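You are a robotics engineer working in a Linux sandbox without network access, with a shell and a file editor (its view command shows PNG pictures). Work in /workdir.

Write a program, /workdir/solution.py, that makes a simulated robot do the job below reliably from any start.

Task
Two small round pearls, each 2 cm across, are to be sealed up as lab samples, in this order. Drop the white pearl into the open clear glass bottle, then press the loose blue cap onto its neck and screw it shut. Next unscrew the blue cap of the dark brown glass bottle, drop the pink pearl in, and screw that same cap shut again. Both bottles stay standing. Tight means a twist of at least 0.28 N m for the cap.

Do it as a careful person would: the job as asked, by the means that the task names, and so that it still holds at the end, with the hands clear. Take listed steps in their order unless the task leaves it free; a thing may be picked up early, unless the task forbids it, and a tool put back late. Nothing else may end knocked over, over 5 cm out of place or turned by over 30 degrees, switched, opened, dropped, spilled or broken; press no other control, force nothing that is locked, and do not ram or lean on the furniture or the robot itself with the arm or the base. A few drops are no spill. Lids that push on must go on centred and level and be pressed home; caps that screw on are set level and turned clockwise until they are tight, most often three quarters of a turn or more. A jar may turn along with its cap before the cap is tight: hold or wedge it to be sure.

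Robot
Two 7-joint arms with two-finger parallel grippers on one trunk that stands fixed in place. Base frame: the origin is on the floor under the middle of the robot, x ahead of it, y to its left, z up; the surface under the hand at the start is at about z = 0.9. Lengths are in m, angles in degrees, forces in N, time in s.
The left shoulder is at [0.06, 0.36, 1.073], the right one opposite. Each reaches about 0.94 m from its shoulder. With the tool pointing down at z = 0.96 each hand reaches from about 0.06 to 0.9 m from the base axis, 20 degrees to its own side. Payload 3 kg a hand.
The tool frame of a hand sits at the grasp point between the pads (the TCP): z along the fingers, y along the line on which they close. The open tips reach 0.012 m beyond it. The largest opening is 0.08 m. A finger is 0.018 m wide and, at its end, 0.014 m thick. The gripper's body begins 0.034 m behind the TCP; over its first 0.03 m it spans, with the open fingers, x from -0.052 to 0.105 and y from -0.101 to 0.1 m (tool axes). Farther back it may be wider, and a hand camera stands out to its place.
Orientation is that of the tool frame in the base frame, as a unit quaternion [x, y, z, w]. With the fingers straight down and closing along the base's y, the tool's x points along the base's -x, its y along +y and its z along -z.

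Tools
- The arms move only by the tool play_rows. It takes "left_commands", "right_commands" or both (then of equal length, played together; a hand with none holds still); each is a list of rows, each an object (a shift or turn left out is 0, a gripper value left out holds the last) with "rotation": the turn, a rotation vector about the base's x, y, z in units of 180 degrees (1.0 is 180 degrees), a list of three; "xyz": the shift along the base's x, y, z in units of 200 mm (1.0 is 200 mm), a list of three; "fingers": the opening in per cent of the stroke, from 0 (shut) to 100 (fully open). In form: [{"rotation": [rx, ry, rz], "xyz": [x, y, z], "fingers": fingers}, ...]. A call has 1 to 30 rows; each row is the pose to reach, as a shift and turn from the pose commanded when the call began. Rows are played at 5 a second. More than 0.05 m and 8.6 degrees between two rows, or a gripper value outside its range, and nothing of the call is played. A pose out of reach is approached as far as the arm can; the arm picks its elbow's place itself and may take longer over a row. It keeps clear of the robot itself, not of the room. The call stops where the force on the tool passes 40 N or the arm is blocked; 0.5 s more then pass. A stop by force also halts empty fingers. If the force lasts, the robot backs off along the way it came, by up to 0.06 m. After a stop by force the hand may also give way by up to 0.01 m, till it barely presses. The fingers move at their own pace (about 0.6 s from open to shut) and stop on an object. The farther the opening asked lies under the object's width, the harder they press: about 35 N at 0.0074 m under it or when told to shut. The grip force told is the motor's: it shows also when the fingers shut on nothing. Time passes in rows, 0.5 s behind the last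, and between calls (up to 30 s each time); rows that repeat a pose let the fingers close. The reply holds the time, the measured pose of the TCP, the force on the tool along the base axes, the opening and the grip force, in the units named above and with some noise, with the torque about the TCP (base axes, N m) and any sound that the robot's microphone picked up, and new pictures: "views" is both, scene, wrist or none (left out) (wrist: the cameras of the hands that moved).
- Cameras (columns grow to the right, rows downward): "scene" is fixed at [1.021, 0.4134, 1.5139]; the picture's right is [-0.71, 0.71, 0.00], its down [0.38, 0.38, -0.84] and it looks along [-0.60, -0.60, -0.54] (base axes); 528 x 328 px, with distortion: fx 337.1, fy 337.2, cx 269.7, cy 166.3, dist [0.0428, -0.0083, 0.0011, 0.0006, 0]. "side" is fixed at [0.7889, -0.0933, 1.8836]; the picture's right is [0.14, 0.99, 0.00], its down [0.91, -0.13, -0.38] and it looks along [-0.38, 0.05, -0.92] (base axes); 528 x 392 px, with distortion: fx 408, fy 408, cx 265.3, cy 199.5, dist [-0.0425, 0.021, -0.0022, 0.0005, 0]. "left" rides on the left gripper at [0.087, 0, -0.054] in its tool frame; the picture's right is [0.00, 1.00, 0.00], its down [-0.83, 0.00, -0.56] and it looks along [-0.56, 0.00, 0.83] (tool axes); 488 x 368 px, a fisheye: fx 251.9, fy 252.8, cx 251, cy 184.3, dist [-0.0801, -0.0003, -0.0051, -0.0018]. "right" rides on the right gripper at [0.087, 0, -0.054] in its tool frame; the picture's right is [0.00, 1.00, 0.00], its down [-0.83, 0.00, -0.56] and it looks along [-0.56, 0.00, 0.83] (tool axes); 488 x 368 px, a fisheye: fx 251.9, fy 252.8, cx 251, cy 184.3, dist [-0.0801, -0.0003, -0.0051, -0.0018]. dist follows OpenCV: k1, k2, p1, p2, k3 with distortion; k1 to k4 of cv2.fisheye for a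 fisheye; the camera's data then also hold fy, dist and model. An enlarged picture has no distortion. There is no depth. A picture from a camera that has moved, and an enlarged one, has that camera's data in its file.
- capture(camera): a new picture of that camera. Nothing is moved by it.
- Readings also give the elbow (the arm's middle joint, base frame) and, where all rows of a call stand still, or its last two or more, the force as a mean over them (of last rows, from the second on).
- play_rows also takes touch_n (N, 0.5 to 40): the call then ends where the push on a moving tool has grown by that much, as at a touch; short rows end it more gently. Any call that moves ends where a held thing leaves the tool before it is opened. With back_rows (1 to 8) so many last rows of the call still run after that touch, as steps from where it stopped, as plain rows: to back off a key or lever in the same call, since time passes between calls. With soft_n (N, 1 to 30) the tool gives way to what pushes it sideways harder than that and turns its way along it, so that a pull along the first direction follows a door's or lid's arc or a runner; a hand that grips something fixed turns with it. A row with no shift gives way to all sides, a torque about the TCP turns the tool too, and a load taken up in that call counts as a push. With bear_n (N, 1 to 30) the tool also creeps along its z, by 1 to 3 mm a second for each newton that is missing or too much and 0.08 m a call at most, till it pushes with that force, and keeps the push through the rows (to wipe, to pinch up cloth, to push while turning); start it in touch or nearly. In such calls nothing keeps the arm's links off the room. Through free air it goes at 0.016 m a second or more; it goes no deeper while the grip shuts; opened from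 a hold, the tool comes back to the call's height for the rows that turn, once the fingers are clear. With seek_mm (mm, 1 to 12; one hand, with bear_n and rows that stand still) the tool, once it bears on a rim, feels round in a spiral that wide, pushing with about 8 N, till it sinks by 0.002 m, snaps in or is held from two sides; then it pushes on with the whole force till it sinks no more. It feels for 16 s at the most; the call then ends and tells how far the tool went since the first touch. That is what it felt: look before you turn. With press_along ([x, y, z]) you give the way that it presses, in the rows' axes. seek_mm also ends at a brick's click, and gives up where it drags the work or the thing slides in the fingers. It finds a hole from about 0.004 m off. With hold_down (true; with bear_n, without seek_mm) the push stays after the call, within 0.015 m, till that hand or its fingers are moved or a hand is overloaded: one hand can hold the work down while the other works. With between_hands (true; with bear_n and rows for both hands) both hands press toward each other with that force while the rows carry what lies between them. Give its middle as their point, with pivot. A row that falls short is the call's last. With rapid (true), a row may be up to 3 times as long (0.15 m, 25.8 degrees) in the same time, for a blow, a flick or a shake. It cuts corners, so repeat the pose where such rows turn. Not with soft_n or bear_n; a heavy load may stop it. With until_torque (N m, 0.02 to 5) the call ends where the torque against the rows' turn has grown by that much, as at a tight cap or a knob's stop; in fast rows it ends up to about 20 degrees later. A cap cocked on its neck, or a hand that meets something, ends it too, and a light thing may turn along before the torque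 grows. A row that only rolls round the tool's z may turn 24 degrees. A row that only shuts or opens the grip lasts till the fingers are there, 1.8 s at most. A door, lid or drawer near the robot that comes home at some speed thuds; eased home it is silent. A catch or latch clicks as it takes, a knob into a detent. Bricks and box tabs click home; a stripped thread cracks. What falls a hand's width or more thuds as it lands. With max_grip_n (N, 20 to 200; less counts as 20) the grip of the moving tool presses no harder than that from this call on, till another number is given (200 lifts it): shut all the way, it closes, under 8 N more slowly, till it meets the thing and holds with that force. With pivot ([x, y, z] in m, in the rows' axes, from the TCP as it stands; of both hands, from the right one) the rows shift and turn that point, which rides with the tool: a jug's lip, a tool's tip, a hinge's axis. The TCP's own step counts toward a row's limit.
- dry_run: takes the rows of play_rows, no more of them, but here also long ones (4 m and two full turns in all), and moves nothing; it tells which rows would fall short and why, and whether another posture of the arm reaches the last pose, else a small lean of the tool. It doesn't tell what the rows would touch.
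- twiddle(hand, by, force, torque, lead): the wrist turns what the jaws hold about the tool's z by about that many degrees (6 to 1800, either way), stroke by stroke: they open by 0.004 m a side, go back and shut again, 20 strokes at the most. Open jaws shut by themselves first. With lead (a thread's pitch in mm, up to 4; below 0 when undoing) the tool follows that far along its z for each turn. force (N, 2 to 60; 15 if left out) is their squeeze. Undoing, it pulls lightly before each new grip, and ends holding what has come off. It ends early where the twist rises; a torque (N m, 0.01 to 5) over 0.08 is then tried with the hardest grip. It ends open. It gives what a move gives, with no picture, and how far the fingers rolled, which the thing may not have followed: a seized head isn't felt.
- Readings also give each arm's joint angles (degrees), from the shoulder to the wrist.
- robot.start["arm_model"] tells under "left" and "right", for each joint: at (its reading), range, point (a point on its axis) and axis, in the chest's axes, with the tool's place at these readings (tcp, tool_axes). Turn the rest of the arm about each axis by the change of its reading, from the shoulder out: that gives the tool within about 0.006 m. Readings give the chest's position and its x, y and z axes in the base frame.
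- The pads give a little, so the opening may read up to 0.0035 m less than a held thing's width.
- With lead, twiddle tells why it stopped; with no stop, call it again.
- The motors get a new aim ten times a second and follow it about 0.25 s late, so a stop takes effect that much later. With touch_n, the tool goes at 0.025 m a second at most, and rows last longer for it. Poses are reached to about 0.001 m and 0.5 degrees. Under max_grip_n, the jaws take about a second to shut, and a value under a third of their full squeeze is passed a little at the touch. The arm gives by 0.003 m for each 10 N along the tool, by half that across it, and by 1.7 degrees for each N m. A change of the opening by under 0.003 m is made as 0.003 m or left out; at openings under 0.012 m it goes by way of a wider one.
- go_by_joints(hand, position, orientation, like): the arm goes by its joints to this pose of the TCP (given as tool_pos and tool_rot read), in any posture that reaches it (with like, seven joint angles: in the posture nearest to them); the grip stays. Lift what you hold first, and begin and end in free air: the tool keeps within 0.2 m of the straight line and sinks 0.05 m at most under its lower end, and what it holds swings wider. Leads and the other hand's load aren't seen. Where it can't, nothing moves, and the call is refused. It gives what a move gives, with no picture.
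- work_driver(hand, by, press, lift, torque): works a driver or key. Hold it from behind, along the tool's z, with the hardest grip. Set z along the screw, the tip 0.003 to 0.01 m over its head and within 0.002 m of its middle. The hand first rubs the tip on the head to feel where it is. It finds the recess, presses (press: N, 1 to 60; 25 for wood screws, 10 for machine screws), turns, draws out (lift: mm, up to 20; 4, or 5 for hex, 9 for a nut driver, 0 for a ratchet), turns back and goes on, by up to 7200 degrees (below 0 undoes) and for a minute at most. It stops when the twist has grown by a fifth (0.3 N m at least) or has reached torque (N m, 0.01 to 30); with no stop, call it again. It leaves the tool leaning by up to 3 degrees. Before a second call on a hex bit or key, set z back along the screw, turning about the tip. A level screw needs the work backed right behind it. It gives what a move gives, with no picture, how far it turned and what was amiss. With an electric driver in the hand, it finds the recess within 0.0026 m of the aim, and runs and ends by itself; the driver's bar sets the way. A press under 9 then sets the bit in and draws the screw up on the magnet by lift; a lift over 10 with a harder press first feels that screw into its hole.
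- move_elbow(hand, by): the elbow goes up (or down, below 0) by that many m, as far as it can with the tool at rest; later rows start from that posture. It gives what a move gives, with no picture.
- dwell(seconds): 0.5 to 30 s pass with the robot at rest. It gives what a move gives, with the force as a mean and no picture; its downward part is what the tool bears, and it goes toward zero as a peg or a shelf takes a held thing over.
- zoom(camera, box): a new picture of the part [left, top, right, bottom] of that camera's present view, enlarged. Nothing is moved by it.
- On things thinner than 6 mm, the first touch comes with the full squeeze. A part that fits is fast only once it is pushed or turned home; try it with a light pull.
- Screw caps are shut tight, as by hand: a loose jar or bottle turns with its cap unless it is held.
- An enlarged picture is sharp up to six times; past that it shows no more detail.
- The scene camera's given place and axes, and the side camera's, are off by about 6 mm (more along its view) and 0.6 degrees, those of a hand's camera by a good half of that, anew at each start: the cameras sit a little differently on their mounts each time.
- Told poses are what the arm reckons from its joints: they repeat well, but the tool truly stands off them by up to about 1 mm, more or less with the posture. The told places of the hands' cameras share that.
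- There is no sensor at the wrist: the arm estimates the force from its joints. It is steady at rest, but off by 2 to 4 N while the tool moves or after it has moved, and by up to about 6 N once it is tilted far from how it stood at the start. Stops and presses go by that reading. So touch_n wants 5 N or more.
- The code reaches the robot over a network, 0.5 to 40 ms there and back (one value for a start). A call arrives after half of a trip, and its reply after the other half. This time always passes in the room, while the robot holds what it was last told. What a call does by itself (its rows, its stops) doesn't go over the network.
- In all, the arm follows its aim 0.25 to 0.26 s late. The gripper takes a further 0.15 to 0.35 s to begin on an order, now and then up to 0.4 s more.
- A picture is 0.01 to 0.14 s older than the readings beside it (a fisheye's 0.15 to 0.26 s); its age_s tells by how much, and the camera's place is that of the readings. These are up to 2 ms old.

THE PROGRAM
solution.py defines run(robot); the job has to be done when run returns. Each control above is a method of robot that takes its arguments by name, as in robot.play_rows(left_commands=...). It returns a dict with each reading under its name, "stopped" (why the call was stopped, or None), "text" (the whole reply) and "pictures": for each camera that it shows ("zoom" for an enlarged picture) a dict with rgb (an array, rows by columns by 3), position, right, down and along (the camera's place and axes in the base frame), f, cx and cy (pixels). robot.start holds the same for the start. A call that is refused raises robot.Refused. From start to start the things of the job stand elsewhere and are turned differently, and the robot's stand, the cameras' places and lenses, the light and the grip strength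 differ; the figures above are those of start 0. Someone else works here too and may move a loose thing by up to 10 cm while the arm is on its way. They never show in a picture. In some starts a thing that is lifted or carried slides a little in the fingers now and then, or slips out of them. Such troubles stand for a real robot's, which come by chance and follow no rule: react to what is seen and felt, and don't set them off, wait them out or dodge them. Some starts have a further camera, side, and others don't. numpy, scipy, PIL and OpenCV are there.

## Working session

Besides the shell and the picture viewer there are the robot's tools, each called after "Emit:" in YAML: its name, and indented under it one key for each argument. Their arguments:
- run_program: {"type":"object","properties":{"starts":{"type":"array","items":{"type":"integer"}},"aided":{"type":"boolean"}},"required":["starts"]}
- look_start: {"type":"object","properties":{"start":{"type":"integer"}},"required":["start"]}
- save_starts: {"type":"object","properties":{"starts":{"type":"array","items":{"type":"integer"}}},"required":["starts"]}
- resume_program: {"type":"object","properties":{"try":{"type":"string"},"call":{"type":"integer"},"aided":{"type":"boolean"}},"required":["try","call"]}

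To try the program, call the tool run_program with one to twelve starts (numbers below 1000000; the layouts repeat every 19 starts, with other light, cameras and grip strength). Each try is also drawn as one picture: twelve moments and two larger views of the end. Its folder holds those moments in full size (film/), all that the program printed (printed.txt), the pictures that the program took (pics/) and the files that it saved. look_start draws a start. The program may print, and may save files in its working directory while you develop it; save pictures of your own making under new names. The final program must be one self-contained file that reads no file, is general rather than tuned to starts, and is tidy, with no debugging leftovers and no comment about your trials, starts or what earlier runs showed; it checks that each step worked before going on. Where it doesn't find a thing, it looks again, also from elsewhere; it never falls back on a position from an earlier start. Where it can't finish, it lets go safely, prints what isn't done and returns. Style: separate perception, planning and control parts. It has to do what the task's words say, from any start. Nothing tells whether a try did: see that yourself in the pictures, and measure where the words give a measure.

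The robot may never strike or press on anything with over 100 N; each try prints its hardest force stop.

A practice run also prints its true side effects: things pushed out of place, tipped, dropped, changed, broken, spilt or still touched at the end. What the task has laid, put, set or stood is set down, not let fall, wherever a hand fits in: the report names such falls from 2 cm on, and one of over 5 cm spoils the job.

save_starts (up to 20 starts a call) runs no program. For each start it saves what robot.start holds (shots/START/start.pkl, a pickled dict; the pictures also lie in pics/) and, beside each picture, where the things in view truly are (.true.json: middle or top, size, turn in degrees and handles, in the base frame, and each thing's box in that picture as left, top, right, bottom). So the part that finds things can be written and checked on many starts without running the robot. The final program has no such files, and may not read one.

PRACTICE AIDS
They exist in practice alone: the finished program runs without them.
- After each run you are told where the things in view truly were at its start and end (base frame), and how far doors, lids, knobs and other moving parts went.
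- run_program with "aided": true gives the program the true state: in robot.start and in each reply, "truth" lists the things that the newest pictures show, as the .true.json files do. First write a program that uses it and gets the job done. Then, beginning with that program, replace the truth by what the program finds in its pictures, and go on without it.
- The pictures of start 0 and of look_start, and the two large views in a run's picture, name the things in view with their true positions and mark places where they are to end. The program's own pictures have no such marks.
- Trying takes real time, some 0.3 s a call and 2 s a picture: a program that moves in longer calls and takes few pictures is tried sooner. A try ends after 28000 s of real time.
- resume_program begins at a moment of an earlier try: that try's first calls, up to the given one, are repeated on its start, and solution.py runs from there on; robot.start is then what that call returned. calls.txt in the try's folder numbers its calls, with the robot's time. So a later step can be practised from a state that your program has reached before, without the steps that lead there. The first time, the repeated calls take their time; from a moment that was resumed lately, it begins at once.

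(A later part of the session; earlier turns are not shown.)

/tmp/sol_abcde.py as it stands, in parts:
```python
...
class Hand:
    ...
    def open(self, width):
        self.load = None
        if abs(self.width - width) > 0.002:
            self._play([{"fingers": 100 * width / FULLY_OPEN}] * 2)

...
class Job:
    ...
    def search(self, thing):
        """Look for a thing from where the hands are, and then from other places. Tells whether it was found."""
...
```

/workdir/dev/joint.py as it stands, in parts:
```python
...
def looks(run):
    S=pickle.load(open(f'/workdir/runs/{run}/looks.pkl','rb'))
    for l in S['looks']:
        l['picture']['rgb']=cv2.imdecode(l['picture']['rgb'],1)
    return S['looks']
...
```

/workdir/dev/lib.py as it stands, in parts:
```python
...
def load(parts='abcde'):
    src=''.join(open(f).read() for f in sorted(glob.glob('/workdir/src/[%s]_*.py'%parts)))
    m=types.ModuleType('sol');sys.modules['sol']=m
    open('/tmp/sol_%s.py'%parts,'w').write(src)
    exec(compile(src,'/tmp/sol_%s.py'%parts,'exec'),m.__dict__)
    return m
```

```bash
cd /workdir && awk -F'[][ ]' '$2>=338 && $2<=380' runs/020_start37/log.txt | grep -v '>> regrip' | cut -c1-200; grep -l '>> carry' runs/*/log.txt; grep -h -A1 '>> carry' runs/*/log.txt | grep carry
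```

```text
[338 517s] see capped exp [0.6366 0.0775] range 0.13 [0.6354 0.0789] dz 4.9 sh 0.94  true [0.639, 0.076, 1.033] tilt 0 ERR [-3.6  2.9]
[338 517s] << approach cost 3.5 az 130 tilt -0
[339 519s] pl r [0.6353, 0.0792, 1.0354] yaw 130.2 F [-0.4, 0.7, 1.4] Tz -0.11 0.05 w 0.0598 g 0.1   {'touch_n': 10}   
[339 519s] >> take_off right brown bottle
[340 521s] pl r [0.6352, 0.0795, 1.0363] yaw 94.9 F [0.0, -0.7, 0.5] Tz -0.14 -0.05 w 0.0598 g 0.0      
[341 522s] pl r [0.6364, 0.0793, 1.0368] yaw 94.6 F [3.1, -0.3, 1.0] Tz -0.22 -0.1 w 0.0465 g 42.2 in [4 1 3] t1 y-86   {'max_grip_n': 200}   
[341 522s] << regrip idle 0.05 [('cap', [0.636, 0.075, 1.034], -86.0, 1), ('lab', [0.637, 0.075, 0.968], 77.0, 1)]
[342 526s] pl r [0.6289, 0.0817, 1.0385] yaw 164.2 F [-15.6, 0.1, 2.5] Tz 0.26 -0.73 w 0.0392 g 41.0 in [20  0  3] t4 y-69      
[343 528s] pl r [0.6247, 0.0822, 1.0377] yaw 163.3 F [0.2, 1.0, -1.0] Tz -0.31 0.07 w 0.0601 g 0.1      
[344 531s] pl r [0.6459, 0.0763, 1.0354] yaw 96.6 F [-1.6, 0.1, 0.3] Tz -0.31 -0.08 w 0.0601 g 0.0      
[345 532s] pl r [0.6357, 0.0777, 1.0353] yaw 94.9 F [-0.1, 0.4, -0.1] Tz -0.29 -0.07 w 0.0601 g 0.1      
[346 532s] pl r [0.6354, 0.0797, 1.036] yaw 95.5 F [0.6, 0.1, -1.1] Tz -0.28 0.04 w 0.0601 g 0.0      
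[347 535s] pl r [0.6362, 0.0792, 1.0363] yaw 95.1 F [5.3, 3.7, -1.3] Tz -0.27 0.02 w 0.0455 g 25.0 in [6 0 2] t2 y-71   {'max_grip_n': 30}   
[347 535s] << regrip idle 0.16 [('cap', [0.637, 0.073, 1.034], -71.0, 2), ('lab', [0.636, 0.075, 0.969], 89.0, 2)]
[348 538s] pl r [0.6321, 0.0809, 1.0376] yaw 164.1 F [-6.7, -0.2, 0.7] Tz 0.7 -0.83 w 0.0458 g 21.9 in [10  0  4] t1 y-70      
[349 540s] pl r [0.6312, 0.0814, 1.0371] yaw 163.7 F [0.5, 1.5, 0.3] Tz -0.22 0.07 w 0.0596 g 0.2      
[350 542s] pl r [0.639, 0.0767, 1.0356] yaw 96.5 F [-1.2, 0.5, 1.0] Tz -0.21 -0.04 w 0.0596 g 0.1      
[351 543s] pl r [0.6359, 0.0791, 1.0367] yaw 95.7 F [0.0, 0.4, -0.7] Tz -0.19 0.02 w 0.0596 g 0.1      
[352 545s] pl r [0.6363, 0.0793, 1.0368] yaw 95.7 F [2.2, 0.9, -0.9] Tz -0.16 0.04 w 0.047 g 25.4 in [2 0 3] t0 y-72   {'max_grip_n': 30}   
[352 545s] << regrip idle 0.10 [('cap', [0.637, 0.077, 1.034], -72.0, 0), ('lab', [0.637, 0.077, 0.968], 88.0, 0)]
[353 548s] pl r [0.6321, 0.0807, 1.038] yaw 164.4 F [-7.3, -0.6, 2.9] Tz 0.57 -0.69 w 0.0456 g 23.4 in [10  0  4] t1 y-70      
[354 551s] pl r [0.6308, 0.0815, 1.0379] yaw 164.0 F [0.2, 1.3, -1.3] Tz -0.24 0.0 w 0.0596 g 0.1      
[355 553s] pl r [0.6401, 0.0769, 1.0355] yaw 96.5 F [0.0, 2.5, -1.8] Tz -0.23 -0.1 w 0.0596 g 0.0      
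[356 554s] pl r [0.6359, 0.0788, 1.0361] yaw 95.1 F [2.3, 1.0, -1.4] Tz -0.22 -0.09 w 0.0596 g 0.1      
[357 556s] pl r [0.6364, 0.0788, 1.0361] yaw 95.1 F [4.1, 2.1, -1.9] Tz -0.17 -0.05 w 0.0456 g 24.9 in [2 0 2] t0 y-72   {'max_grip_n': 30}   
[357 556s] << regrip idle 0.07 [('cap', [0.637, 0.077, 1.034], -72.0, 0), ('lab', [0.637, 0.077, 0.968], 88.0, 0)]
[358 560s] pl r [0.6352, 0.0787, 1.0363] yaw 163.6 F [-4.2, -0.9, -0.1] Tz 0.85 -0.86 w 0.0466 g 25.7 in [3 0 2] t1 y-71      
[359 561s] pl r [0.6357, 0.0786, 1.0365] yaw 165.1 F [-2.0, 0.2, -1.6] Tz -0.18 0.05 w 0.0596 g 0.1      
[360 564s] pl r [0.6352, 0.0792, 1.0364] yaw 95.2 F [1.3, 2.1, -0.4] Tz -0.18 -0.01 w 0.0596 g 0.1      
[361 566s] pl r [0.6362, 0.079, 1.0363] yaw 95.2 F [4.6, 1.5, -0.8] Tz -0.23 0.02 w 0.0458 g 25.3 in [2 0 2] t1 y-73   {'max_grip_n': 30}   
[361 566s] << regrip idle 0.08 [('cap', [0.636, 0.077, 1.034], -73.0, 1), ('lab', [0.637, 0.077, 0.968], 87.0, 1)]
[362 570s] pl r [0.6352, 0.0788, 1.0367] yaw 163.6 F [-3.0, 1.7, -1.5] Tz 0.74 -0.81 w 0.0468 g 26.0 in [2 0 3] t1 y-71      
[363 571s] pl r [0.6353, 0.0786, 1.0366] yaw 165.1 F [-0.2, 1.7, -1.4] Tz -0.1 0.1 w 0.0598 g 0.0      
[364 573s] pl r [0.6355, 0.0803, 1.0362] yaw 94.9 F [0.2, 1.2, -0.6] Tz -0.08 -0.13 w 0.0598 g 0.0      
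[365 574s] pl r [0.6357, 0.0782, 1.0359] yaw 95.2 F [-1.6, 1.1, 0.0] Tz -0.08 -0.02 w 0.0598 g 0.1      
[366 576s] pl r [0.6362, 0.0781, 1.0358] yaw 95.6 F [-0.3, 0.0, 0.1] Tz -0.06 0.01 w 0.0461 g 25.5 in [0 0 2] t2 y-73   {'max_grip_n': 30}   
[366 576s] << regrip idle 0.03 [('cap', [0.636, 0.078, 1.034], -73.0, 2), ('lab', [0.637, 0.077, 0.969], 87.0, 2)]
[367 580s] pl r [0.6359, 0.0781, 1.037] yaw 163.9 F [2.0, 1.6, -1.8] Tz 0.78 -0.96 w 0.0469 g 25.8 in [-1  0  3] t2 y-72      
[368 581s] pl r [0.6355, 0.078, 1.0366] yaw 165.4 F [0.1, 0.7, -0.9] Tz -0.23 -0.02 w 0.0599 g 0.1      
[369 583s] pl r [0.6354, 0.0788, 1.036] yaw 95.3 F [1.3, 1.2, 0.0] Tz -0.21 0.02 w 0.0599 g 0.1      
[370 585s] pl r [0.6357, 0.0787, 1.036] yaw 95.2 F [1.7, 1.5, -0.3] Tz -0.23 -0.01 w 0.0461 g 28.1 in [0 0 2] t2 y-74   {'max_grip_n': 30}   
[370 585s] << regrip idle 0.11 [('cap', [0.636, 0.079, 1.034], -74.0, 2), ('lab', [0.638, 0.077, 0.969], 87.0, 2)]
[371 589s] pl r [0.6353, 0.0785, 1.0372] yaw 163.4 F [0.7, 2.6, -1.3] Tz 0.6 -1.03 w 0.0469 g 27.3 in [0 1 2] t3 y-72      
[372 590s] pl r [0.6351, 0.0784, 1.0367] yaw 165.3 F [0.9, 0.9, -0.5] Tz -0.3 -0.04 w 0.0599 g 0.0      
[373 592s] pl r [0.6357, 0.0791, 1.0364] yaw 94.8 F [1.0, -1.2, -1.8] Tz -0.34 -0.03 w 0.0599 g 0.1      
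[374 594s] pl r [0.6357, 0.079, 1.0363] yaw 94.8 F [0.2, -1.1, -1.5] Tz -0.34 0.01 w 0.0461 g 27.4 in [0 0 1] t3 y-74   {'max_grip_n': 30}   
[374 594s] << regrip idle 0.16 [('cap', [0.636, 0.079, 1.035], -74.0, 3), ('lab', [0.638, 0.077, 0.969], 86.0, 3)]
[375 597s] pl r [0.6362, 0.079, 1.0372] yaw 163.7 F [1.9, -1.1, -0.1] Tz 0.68 -0.82 w 0.0469 g 26.6 in [-2  0  2] t3 y-73      
[376 600s] pl r [0.6358, 0.0796, 1.0589] yaw 165.2 F [1.4, -0.8, -1.5] Tz -0.31 -0.18 w 0.0469 g 26.2 in [-2  0  2] t3 y-71   {'touch_n': 9}   
[377 601s] pl r [0.6371, 0.0766, 1.067] yaw 165.2 F [0.6, -0.4, -1.3] Tz -0.33 -0.14 w 0.0469 g 26.8 in [-1  0  2] t3 y-71      
[378 602s] pl r [0.6394, 0.0741, 1.1154] yaw 165.2 F [-1.1, 0.1, -0.8] Tz -0.32 -0.16 w 0.0469 g 26.5 in [-1  0  2] t3 y-71      
[380 603s] see mouth exp [0.6354 0.0789] range 0.16 [0.6337 0.08  ] dz 0.7 sh 0.82  true [0.638, 0.077, 0.969] tilt 3 ERR [-4.3  3. ]
[380 603s] >> put_down right
runs/015_start1/log.txt
runs/015_start3/log.txt
runs/017_start0/log.txt
runs/017_start1/log.txt
runs/026_start43/log.txt
[100 110s] >> carry clear bottle
[260 323s] >> carry clear bottle
[265 323s] >> carry clear bottle
[270 323s] >> carry clear bottle
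[275 323s] >> carry clear bottle
[339 460s] >> carry brown bottle
[95 104s] >> carry clear bottle
[253 309s] >> carry brown bottle
```

```bash
cd /workdir && python3 - <<'EOF'
import pickle,glob
for r in ['015_start1','015_start3','017_start0','017_start1','026_start43','026_start40','026_start42']:
    try: S=pickle.load(open(f'runs/{r}/looks.pkl','rb'))
    except Exception as e: print(r,e);continue
    seen=[s for s in S.get('seen',[]) if s[1]=='lab bottle']
    out=[];known=[]
    for s in seen:
        k=(round(s[2][0],3),round(s[2][1],3),s[4])
        if not any(abs(k[0]-q[0])<0.012 and abs(k[1]-q[1])<0.012 and abs(k[2]-q[2])<12 for q in known): known.append(k);out.append((s[0],k))
    print(r,out)
EOF
grep -n 'carry\|PRINT' runs/015_start1/log.txt runs/015_start3/log.txt runs/017_start0/log.txt runs/017_start1/log.txt | cut -c1-170; tail -n 3 runs/017_start1/printed.txt; ls runs/017_start1
```

```text
015_start1 [(1, (0.658, 0.087, -159.0)), (1, (0.544, 0.147, -94.0)), (111, (0.628, -0.019, -164.0))]
015_start3 [(1, (0.569, -0.324, 48.0)), (1, (0.625, 0.354, -88.0)), (41, (0.568, -0.371, 41.0)), (42, (0.568, -0.397, 34.0))]
017_start0 [(1, (0.639, -0.084, 58.0)), (1, (0.545, 0.092, 141.0)), (40, (0.676, -0.046, 58.0)), (41, (0.7, -0.021, 58.0)), (350, (0.599, 0.128, 141.0))]
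017_start1 [(1, (0.658, 0.087, -159.0)), (1, (0.544, 0.147, -94.0)), (106, (0.631, -0.02, -159.0))]
026_start43 [(1, (0.598, -0.026, 38.0)), (1, (0.746, 0.041, 50.0)), (265, (0.693, 0.128, 50.0)), (383, (0.691, 0.128, 101.0)), (393, (0.689, 0.128, 116.0)), (405, (0.683, 0.128, 132.0))]
026_start40 [(1, (0.585, -0.212, 98.0)), (1, (0.608, -0.009, -160.0)), (42, (0.627, -0.254, 107.0))]
026_start42 [(1, (0.572, 0.087, -51.0)), (1, (0.62, 0.343, 110.0)), (41, (0.576, 0.026, -51.0)), (42, (0.578, 0.002, -51.0))]
runs/015_start1/log.txt:96:[100 110s] >> carry clear bottle
runs/015_start1/log.txt:140:[144 201s] PRINT Trying to screw the loose cap onto the clear bottle: the cap slipped out of the right hand.
runs/015_start1/log.txt:196:[197 290s] PRINT Trying to screw the loose cap onto the clear bottle: the cap does not go down over the neck.
runs/015_start1/log.txt:257:[255 390s] PRINT Trying to screw the loose cap onto the clear bottle: the cap does not go down over the neck.
runs/015_start1/log.txt:321:[316 497s] PRINT Trying to screw the loose cap onto the clear bottle: the cap does not go down over the neck.
runs/015_start1/log.txt:383:[375 600s] PRINT Trying to screw the loose cap onto the clear bottle: the cap does not go down over the neck.
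runs/015_start1/log.txt:447:[436 703s] PRINT Trying to screw the loose cap onto the clear bottle: the cap does not go down over the neck.
runs/015_start1/log.txt:468:[455 736s] PRINT Not done: screw the loose cap onto the clear bottle; unscrew the brown bottle's cap; drop the pink pearl into the brown bottl
runs/015_start3/log.txt:39:[43 39s] PRINT Trying to find the things and check the hand cameras: the clear bottle is not where it was seen.
runs/015_start3/log.txt:112:[116 105s] PRINT Trying to screw the loose cap onto the clear bottle: no free path was found for the left arm.
runs/015_start3/log.txt:260:[244 305s] PRINT Trying to screw the loose cap onto the clear bottle: the cap does not get tight.
runs/015_start3/log.txt:271:[253 320s] PRINT While letting go: no free path was found for the left arm.
runs/015_start3/log.txt:272:[253 320s] PRINT While letting go: no free path was found for the left arm.
runs/015_start3/log.txt:273:[253 320s] PRINT While letting go: no free path was found for the left arm.
runs/015_start3/log.txt:280:[260 323s] >> carry clear bottle
runs/015_start3/log.txt:281:[260 323s] PRINT Trying to screw the loose cap onto the clear bottle: there is no room to hold the clear bottle.
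runs/015_start3/log.txt:283:[260 323s] PRINT While letting go: no free path was found for the left arm.
runs/015_start3/log.txt:284:[260 323s] PRINT While letting go: no free path was found for the left arm.
runs/015_start3/log.txt:285:[260 323s] PRINT While letting go: no free path was found for the left arm.
runs/015_start3/log.txt:292:[265 323s] >> carry clear bottle
runs/015_start3/log.txt:293:[265 323s] PRINT Trying to screw the loose cap onto the clear bottle: there is no room to hold the clear bottle.
runs/015_start3/log.txt:295:[265 323s] PRINT While letting go: no free path was found for the left arm.
runs/015_start3/log.txt:296:[265 323s] PRINT While letting go: no free path was found for the left arm.
runs/015_start3/log.txt:297:[265 323s] PRINT While letting go: no free path was found for the left arm.
runs/015_start3/log.txt:304:[270 323s] >> carry clear bottle
runs/015_start3/log.txt:305:[270 323s] PRINT Trying to screw the loose cap onto the clear bottle: there is no room to hold the clear bottle.
runs/015_start3/log.txt:307:[270 323s] PRINT While letting go: no free path was found for the left arm.
runs/015_start3/log.txt:308:[270 323s] PRINT While letting go: no free path was found for the left arm.
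runs/015_start3/log.txt:309:[270 323s] PRINT While letting go: no free path was found for the left arm.
runs/015_start3/log.txt:316:[275 323s] >> carry clear bottle
runs/015_start3/log.txt:317:[275 323s] PRINT Trying to screw the loose cap onto the clear bottle: there is no room to hold the clear bottle.
runs/015_start3/log.txt:319:[275 323s] PRINT While letting go: no free path was found for the left arm.
runs/015_start3/log.txt:320:[275 323s] PRINT While letting go: no free path was found for the left arm.
runs/015_start3/log.txt:321:[275 323s] PRINT While letting go: no free path was found for the left arm.
runs/015_start3/log.txt:322:[275 323s] PRINT Not done: screw the loose cap onto the clear bottle; unscrew the brown bottle's cap; drop the pink pearl into the brown bottl
runs/017_start0/log.txt:38:[42 42s] PRINT Trying to find the things and check the hand cameras: the clear bottle is not where it was seen.
runs/017_start0/log.txt:365:[339 460s] >> carry brown bottle
runs/017_start0/log.txt:493:[452 672s] PRINT Both pearls are sealed in their bottles.
runs/017_start1/log.txt:91:[95 104s] >> carry clear bottle
runs/017_start1/log.txt:137:[141 200s] PRINT Trying to screw the loose cap onto the clear bottle: the cap slipped out of the right hand.
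runs/017_start1/log.txt:511:[466 698s] PRINT Both pearls are sealed in their bottles.
Trying to screw the loose cap onto the clear bottle: the cap slipped out of the right hand.
Both pearls are sealed in their bottles.
calls 466 robot time 698.1 real 1610
calls.txt
film
film.png
log.txt
looks.pkl
pics
printed.txt
solution.py
```

```bash
cd /workdir && grep -B14 -A3 'PRINT Trying' runs/026_start46/log.txt | cut -c1-210; for s in 40 42; do grep -v '\] pl\|\] go' runs/026_start$s/log.txt | grep -B12 -A2 'PRINT Trying' | cut -c1-180; done
```

```text
[111 126s] << approach cost 3.0 az 120 tilt -0
[112 129s] pl r [0.7102, -0.1708, 0.9171] yaw 120.3 F [0.0, -1.7, -1.0] Tz -0.09 0.15 w 0.066 g 0.0   {'touch_n': 10}   
[113 129s] pl r [0.7098, -0.1689, 0.9185] yaw 120.3 F [0.2, -0.1, -1.4] Tz -0.05 0.16 w 0.066 g 0.1      
[114 130s] pl r [0.7092, -0.1699, 0.9184] yaw 119.7 F [0.4, 0.3, -1.9] Tz -0.06 0.15 w 0.066 g 0.1      
[115 132s] pl r [0.7092, -0.17, 0.9183] yaw 119.6 F [0.5, 0.2, -2.0] Tz -0.07 0.15 w 0.0464 g 19.2 in [0 0 5] t0 y90   {'max_grip_n': 20}   
[116 133s] pl r [0.7094, -0.1697, 0.9718] yaw 119.7 F [0.5, -0.6, -1.8] Tz -0.08 0.09 w 0.0464 g 18.1 in [ 1  0 14] t1 y90      
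[117 135s] pl r [0.7085, -0.1688, 1.1167] yaw 119.7 F [-1.9, 0.7, -0.1] Tz -0.1 0.22 w 0.0464 g 18.1 in [ 0  0 14] t1 y90      
[117 135s] >> approach right clear bottle
[118 138s] go r [0.6625, -0.0456, 1.116] yaw 179.5 F [1.4, -1.2, -0.2] Tz -0.11 0.17 w 0.0464 g 18.4 in [ 1  0 14] t0 y150 q [22, 23, 7, 81, -3, 76, -150]     
[120 138s] see mouth exp [ 0.6627 -0.0456] range 0.16 [ 0.6623 -0.045 ] dz -0.5 sh 0.96  true [0.663, -0.045, 0.968] tilt 0 ERR [-0.7 -0. ]
[121 139s] pl r [0.6624, -0.0453, 1.0661] yaw 179.9 F [0.1, -0.7, 0.5] Tz -0.1 0.14 w 0.0464 g 18.2 in [ 0  0 13] t0 y150      
[121 139s] << approach cost 2.8 az 180 tilt -0
[121 139s] >> seat right clear bottle
[123 140s] inhand False [0. 0. 5.] tilt 0.3 true [-0.3 -0.1 12.9] tilt 0
[123 140s] PRINT Trying to screw the loose cap onto the clear bottle: the cap sits askew between the fingers.
[123 140s] >> let_go
[124 142s] pl r [0.6625, -0.0457, 1.1157] yaw 179.9 F [-0.6, -2.1, -1.8] Tz -0.1 0.18 w 0.0464 g 18.8 in [ 1  0 14] t0 y150      
[124 142s] >> put_down right
[21 18s] see capped exp [ 0.6077 -0.0114] range 0.17 [ 0.606  -0.0082] dz -7.2 sh 0.88  true [0.608, -0.009, 1.029] tilt 0 ERR [-2.   0.8]
[24 20s] see capped exp [ 0.6077 -0.0114] range 0.13 [ 0.6068 -0.0069] dz -7.2 sh 0.93  true [0.608, -0.009, 1.029] tilt 0 ERR [-1.2  2.1]
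[27 27s] see capped exp [ 0.6077 -0.0114] range 0.13 [ 0.6101 -0.0111] dz -7.5 sh 0.96  true [0.608, -0.009, 1.029] tilt 0 ERR [ 2.1 -2.1]
[30 29s] see capped exp [ 0.6077 -0.0114] range 0.17 [ 0.6111 -0.0092] dz -7.1 sh 0.92  true [0.608, -0.009, 1.029] tilt 0 ERR [ 3.1 -0.2]
[31 32s] << calibrate [ 2.6 -0.2 -8.6] [ 0.04 -0.    0.05]
[31 32s] >> calibrate right
[31 32s] >> approach right clear bottle
[35 36s] see mouth exp [ 0.5865 -0.2069] range 0.18 [ 0.5854 -0.2074] dz -2.1 sh 0.99  true [0.585, -0.212, 0.968] tilt 0 ERR [0.4 4.6]
[38 38s] see mouth exp [ 0.5854 -0.2074] range 0.17 [ 0.5854 -0.207 ] dz -1.6 sh 0.96  true [0.585, -0.212, 0.968] tilt 0 ERR [0.4 5. ]
[38 38s] << approach cost 1.5 az 30 tilt -0
[41 42s] see mouth exp [ 0.5854 -0.207 ] range 0.17 [ 0.5893 -0.2118] dz -1.8 sh 0.99  true [0.585, -0.212, 0.968] tilt 0 ERR [4.3 0.2]
[44 44s] see mouth exp [ 0.5854 -0.207 ] range 0.13 NONE  true [0.627, -0.254, 0.968] tilt 0 
[44 44s] PRINT Trying to find the things and check the hand cameras: the clear bottle is not where it was seen.
[44 44s] >> let_go
[47 48s] >> survey clear bottle brown bottle cap white pearl pink pearl
[20 16s] see capped exp [0.6145 0.3427] range 0.17 [0.6186 0.3483] dz -4.1 sh 0.97  true [0.62, 0.343, 1.029] tilt 0 ERR [-1.4  5.3]
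[23 18s] see capped exp [0.6145 0.3427] range 0.13 [0.6188 0.3492] dz -4.6 sh 0.96  true [0.62, 0.343, 1.029] tilt 0 ERR [-1.2  6.2]
[26 25s] see capped exp [0.6145 0.3427] range 0.13 [0.6198 0.3373] dz -4.7 sh 0.96  true [0.62, 0.343, 1.029] tilt 0 ERR [-0.2 -5.7]
[29 26s] see capped exp [0.6145 0.3427] range 0.17 [0.6204 0.3384] dz -4.4 sh 0.96  true [0.62, 0.343, 1.029] tilt 0 ERR [ 0.4 -4.6]
[30 30s] << calibrate [ 0.1  4.  -2.4] [ 0.18 -0.21 -0.14]
[30 30s] >> calibrate right
[30 30s] >> approach right clear bottle
[33 33s] see mouth exp [0.5725 0.085 ] range 0.18 [0.5711 0.0908] dz -3.4 sh 0.97  true [0.572, 0.087, 0.968] tilt 0 ERR [-0.9  3.8]
[37 36s] see mouth exp [0.5711 0.0908] range 0.17 [0.5709 0.0914] dz -2.8 sh 0.97  true [0.572, 0.087, 0.968] tilt 0 ERR [-1.1  4.4]
[37 36s] << approach cost 1.2 az 60 tilt -0
[40 40s] see mouth exp [0.5709 0.0914] range 0.17 [0.5748 0.0872] dz -3.0 sh 0.99  true [0.572, 0.087, 0.968] tilt 0 ERR [2.8 0.2]
[43 42s] see mouth exp [0.5709 0.0914] range 0.13 NONE  true [0.578, 0.002, 0.968] tilt 0 
[43 42s] PRINT Trying to find the things and check the hand cameras: the clear bottle is not where it was seen.
[43 42s] >> let_go
[45 46s] >> survey clear bottle brown bottle cap white pearl pink pearl
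```

```bash
cd /workdir && cat > dev/hook.py <<'EOF'
import re,sys,glob
for f in sorted(sum([glob.glob(f'/workdir/runs/{p}*/log.txt') for p in sys.argv[1:]],[])):
    last=None;n=0;ev=[];mode=''
    for line in open(f):
        if '>> tighten' in line or '>> take_off' in line or '>> unscrew' in line: last=None;mode=line.split()[3]
        m=re.search(r' w ([\d.]+) g ([\d.]+) in \[[^\]]*\] t\d+ y(-?\d+)',line)
        if m and ' pl ' in line:
            y=int(m.group(3))
            if 'max_grip_n' in line:
                n+=1
                if last and abs((y-last[0]+180)%360-180)>4: ev.append((line.split()[0][1:],mode,(y-last[0]+180)%360-180,last[1],last[2]))
            last=(y,m.group(1),m.group(2))
        if '<< tighten' in line or '>> put_down' in line or '>> let_go' in line: last=None
    print(f.split('/')[-2],n,ev)
EOF
python3 dev/hook.py 017 020 026; for r in runs/020* runs/026*; do echo $r; grep -B2 '<< tighten' $r/log.txt | grep -v '^--' | sed -E 's/.*Tz ([^ ]+ [^ ]+) w ([^ ]+) g ([^ ]+).* (y[-0-9]+).*/Tz \1 w \2 g \3 \4/' | cut -c1-130 | tr '\n' '|'; echo; done
```

```text
017_start0 28 []
017_start1 27 []
020_start23 17 []
020_start26 29 []
020_start28 29 []
020_start37 38 []
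026_start40 26 []
026_start41 28 []
026_start42 28 [('413', 'tighten', 68, '0.0465', '28.4')]
026_start43 40 [('387', 'take_off', -69, '0.0464', '28.8'), ('392', 'take_off', -25, '0.0467', '17.9'), ('416', 'take_off', -41, '0.0432', '16.7'), ('420', 'take_off', -5, '0.0456', '30.0')]
026_start44 28 []
026_start46 29 []
026_start48 27 []
026_start49 28 []
runs/020_start23
Tz -0.4 0.53 w 0.0468 g 27.2 y107|Tz -0.54 0.77 w 0.0468 g 27.3 y106|[168 227s] << tighten True [('cap', [0.571, 0.087, 1.029], 106.0, 0), ('lab', [0.571, 0.087, 0.968], -53.0, 0)]|
runs/020_start26
Tz -0.48 0.59 w 0.0469 g 25.5 y74|Tz -0.62 0.72 w 0.0469 g 25.1 y74|[200 301s] << tighten True [('cap', [0.744, -0.046, 1.029], 74.0, 0), ('lab', [0.744, -0.047, 0.968], 158.0, 0)]|Tz 0.5 -0.36 w 0.0462 g 27.8 y27|Tz 0.93 -0.85 w 0.0462 g 27.9 y26|[441 685s] << tighten True [('cap', [0.722, 0.1, 1.029], 26.0, 0), ('lab', [0.722, 0.1, 0.968], -68.0, 0)]|
runs/020_start28
Tz -0.28 0.43 w 0.047 g 31.7 y-26|Tz -0.3 0.52 w 0.047 g 31.2 y-28|[271 327s] << tighten True [('cap', [0.617, -0.083, 1.029], -28.0, 0), ('lab', [0.617, -0.083, 0.968], -75.0, 0)]|Tz 0.66 -0.59 w 0.0462 g 31.3 y-138|Tz 0.9 -0.8 w 0.0465 g 31.2 y-138|[485 676s] << tighten True [('cap', [0.751, 0.223, 1.029], -138.0, 0), ('lab', [0.751, 0.223, 0.968], 123.0, 0)]|
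runs/020_start37
Tz -0.69 0.56 w 0.0463 g 25.4 y112|Tz -0.7 0.59 w 0.0463 g 25.3 y111|[216 338s] << tighten True [('cap', [0.743, -0.034, 1.029], 111.0, 0), ('lab', [0.743, -0.034, 0.968], -138.0, 0)]|Tz -0.57 0.48 w 0.0463 g 25.2 y177|Tz -0.78 0.67 w 0.0463 g 25.5 y176|[554 864s] << tighten True [('cap', [0.64, 0.073, 1.029], 176.0, 0), ('lab', [0.64, 0.073, 0.968], 84.0, 0)]|
runs/026_start40
Tz -1.13 0.24 w 0.0467 g 27.7 y56|Tz -1.56 0.71 w 0.0467 g 28.2 y56|[260 291s] << tighten True [('cap', [0.627, -0.253, 1.029], 56.0, 0), ('lab', [0.627, -0.254, 0.968], 105.0, 0)]|Tz -1.1 0.2 w 0.0458 g 30.5 y-69|Tz -1.71 0.77 w 0.0458 g 30.2 y-70|[506 662s] << tighten True [('cap', [0.607, -0.008, 1.029], -70.0, 0), ('lab', [0.607, -0.008, 0.968], -161.0, 0)]|
runs/026_start41
Tz -0.85 0.53 w 0.046 g 25.4 y-159|Tz -1.23 0.87 w 0.0462 g 26.2 y-160|[227 271s] << tighten True [('cap', [0.569, -0.323, 1.029], -160.0, 0), ('lab', [0.569, -0.323, 0.968], 46.0, 0)]|Tz 0.53 -0.01 w 0.0469 g 25.3 y89|Tz 0.83 -0.37 w 0.0469 g 25.2 y88|[441 634s] << tighten True [('cap', [0.625, 0.355, 1.029], 88.0, 0), ('lab', [0.625, 0.355, 0.968], -90.0, 0)]|
runs/026_start42
Tz -0.33 0.54 w 0.0468 g 28.2 y-2|Tz -0.49 0.64 w 0.0468 g 27.8 y-3|[195 249s] << tighten True [('cap', [0.577, 0.002, 1.029], -3.0, 0), ('lab', [0.577, 0.002, 0.968], -53.0, 0)]|Tz 0.43 -0.63 w 0.047 g 27.8 y-172|Tz 0.82 -1.08 w 0.047 g 28.3 y-173|[453 641s] << tighten True [('cap', [0.619, 0.341, 1.029], -173.0, 1), ('lab', [0.62, 0.341, 0.968], 107.0, 1)]|
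runs/026_start43
Tz -0.64 0.45 w 0.0467 g 30.2 y131|Tz -0.64 0.51 w 0.0467 g 29.7 y129|[233 288s] << tighten True [('cap', [0.597, -0.025, 1.029], 129.0, 0), ('lab', [0.597, -0.025, 0.968], 37.0, 0)]|Tz 0.41 -0.49 w 0.0467 g 29.8 y-89|Tz 0.68 -0.84 w 0.0464 g 29.8 y-90|[606 884s] << tighten True [('cap', [0.682, 0.128, 1.029], -90.0, 0), ('lab', [0.682, 0.127, 0.968], 128.0, 0)]|
runs/026_start44
Tz -0.43 0.62 w 0.0466 g 25.5 y156|Tz -0.61 0.79 w 0.0466 g 26.0 y155|[182 244s] << tighten True [('cap', [0.532, -0.066, 1.029], 155.0, 0), ('lab', [0.532, -0.066, 0.968], -20.0, 0)]|Tz -0.17 0.48 w 0.0463 g 26.1 y-85|Tz -0.63 0.83 w 0.0463 g 26.2 y-85|[422 608s] << tighten True [('cap', [0.682, -0.045, 1.029], -85.0, 0), ('lab', [0.682, -0.044, 0.968], -176.0, 0)]|
runs/026_start46
Tz -0.51 0.59 w 0.0471 g 27.7 y62|Tz -0.84 0.84 w 0.0471 g 27.9 y61|[224 317s] << tighten True [('cap', [0.662, -0.045, 1.029], 61.0, 0), ('lab', [0.662, -0.045, 0.968], 11.0, 0)]|Tz -0.83 0.65 w 0.0464 g 27.7 y23|Tz -1.0 0.7 w 0.0464 g 27.5 y21|[449 656s] << tighten True [('cap', [0.573, 0.186, 1.029], 21.0, 0), ('lab', [0.573, 0.186, 0.968], -71.0, 0)]|
runs/026_start48
Tz -0.34 0.46 w 0.0461 g 27.4 y-4|Tz -0.51 0.67 w 0.0461 g 27.0 y-5|[167 230s] << tighten True [('cap', [0.545, -0.16, 1.029], -5.0, 0), ('lab', [0.545, -0.16, 0.968], -93.0, 0)]|Tz 0.42 -0.62 w 0.0468 g 27.0 y-160|Tz 0.77 -0.94 w 0.0468 g 27.4 y-160|[393 600s] << tighten True [('cap', [0.567, 0.269, 1.029], -160.0, 0), ('lab', [0.567, 0.269, 0.968], 91.0, 0)]|
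runs/026_start49
Tz -0.79 0.39 w 0.0469 g 32.0 y120|Tz -0.86 0.53 w 0.0469 g 32.6 y118|[165 226s] << tighten True [('cap', [0.713, -0.072, 1.029], 118.0, 0), ('lab', [0.713, -0.072, 0.968], 76.0, 0)]|Tz -1.05 0.51 w 0.0462 g 32.2 y151|Tz -1.42 0.89 w 0.0462 g 31.9 y150|[383 555s] << tighten True [('cap', [0.605, 0.107, 1.029], 150.0, 0), ('lab', [0.605, 0.107, 0.968], 116.0, 0)]|
```

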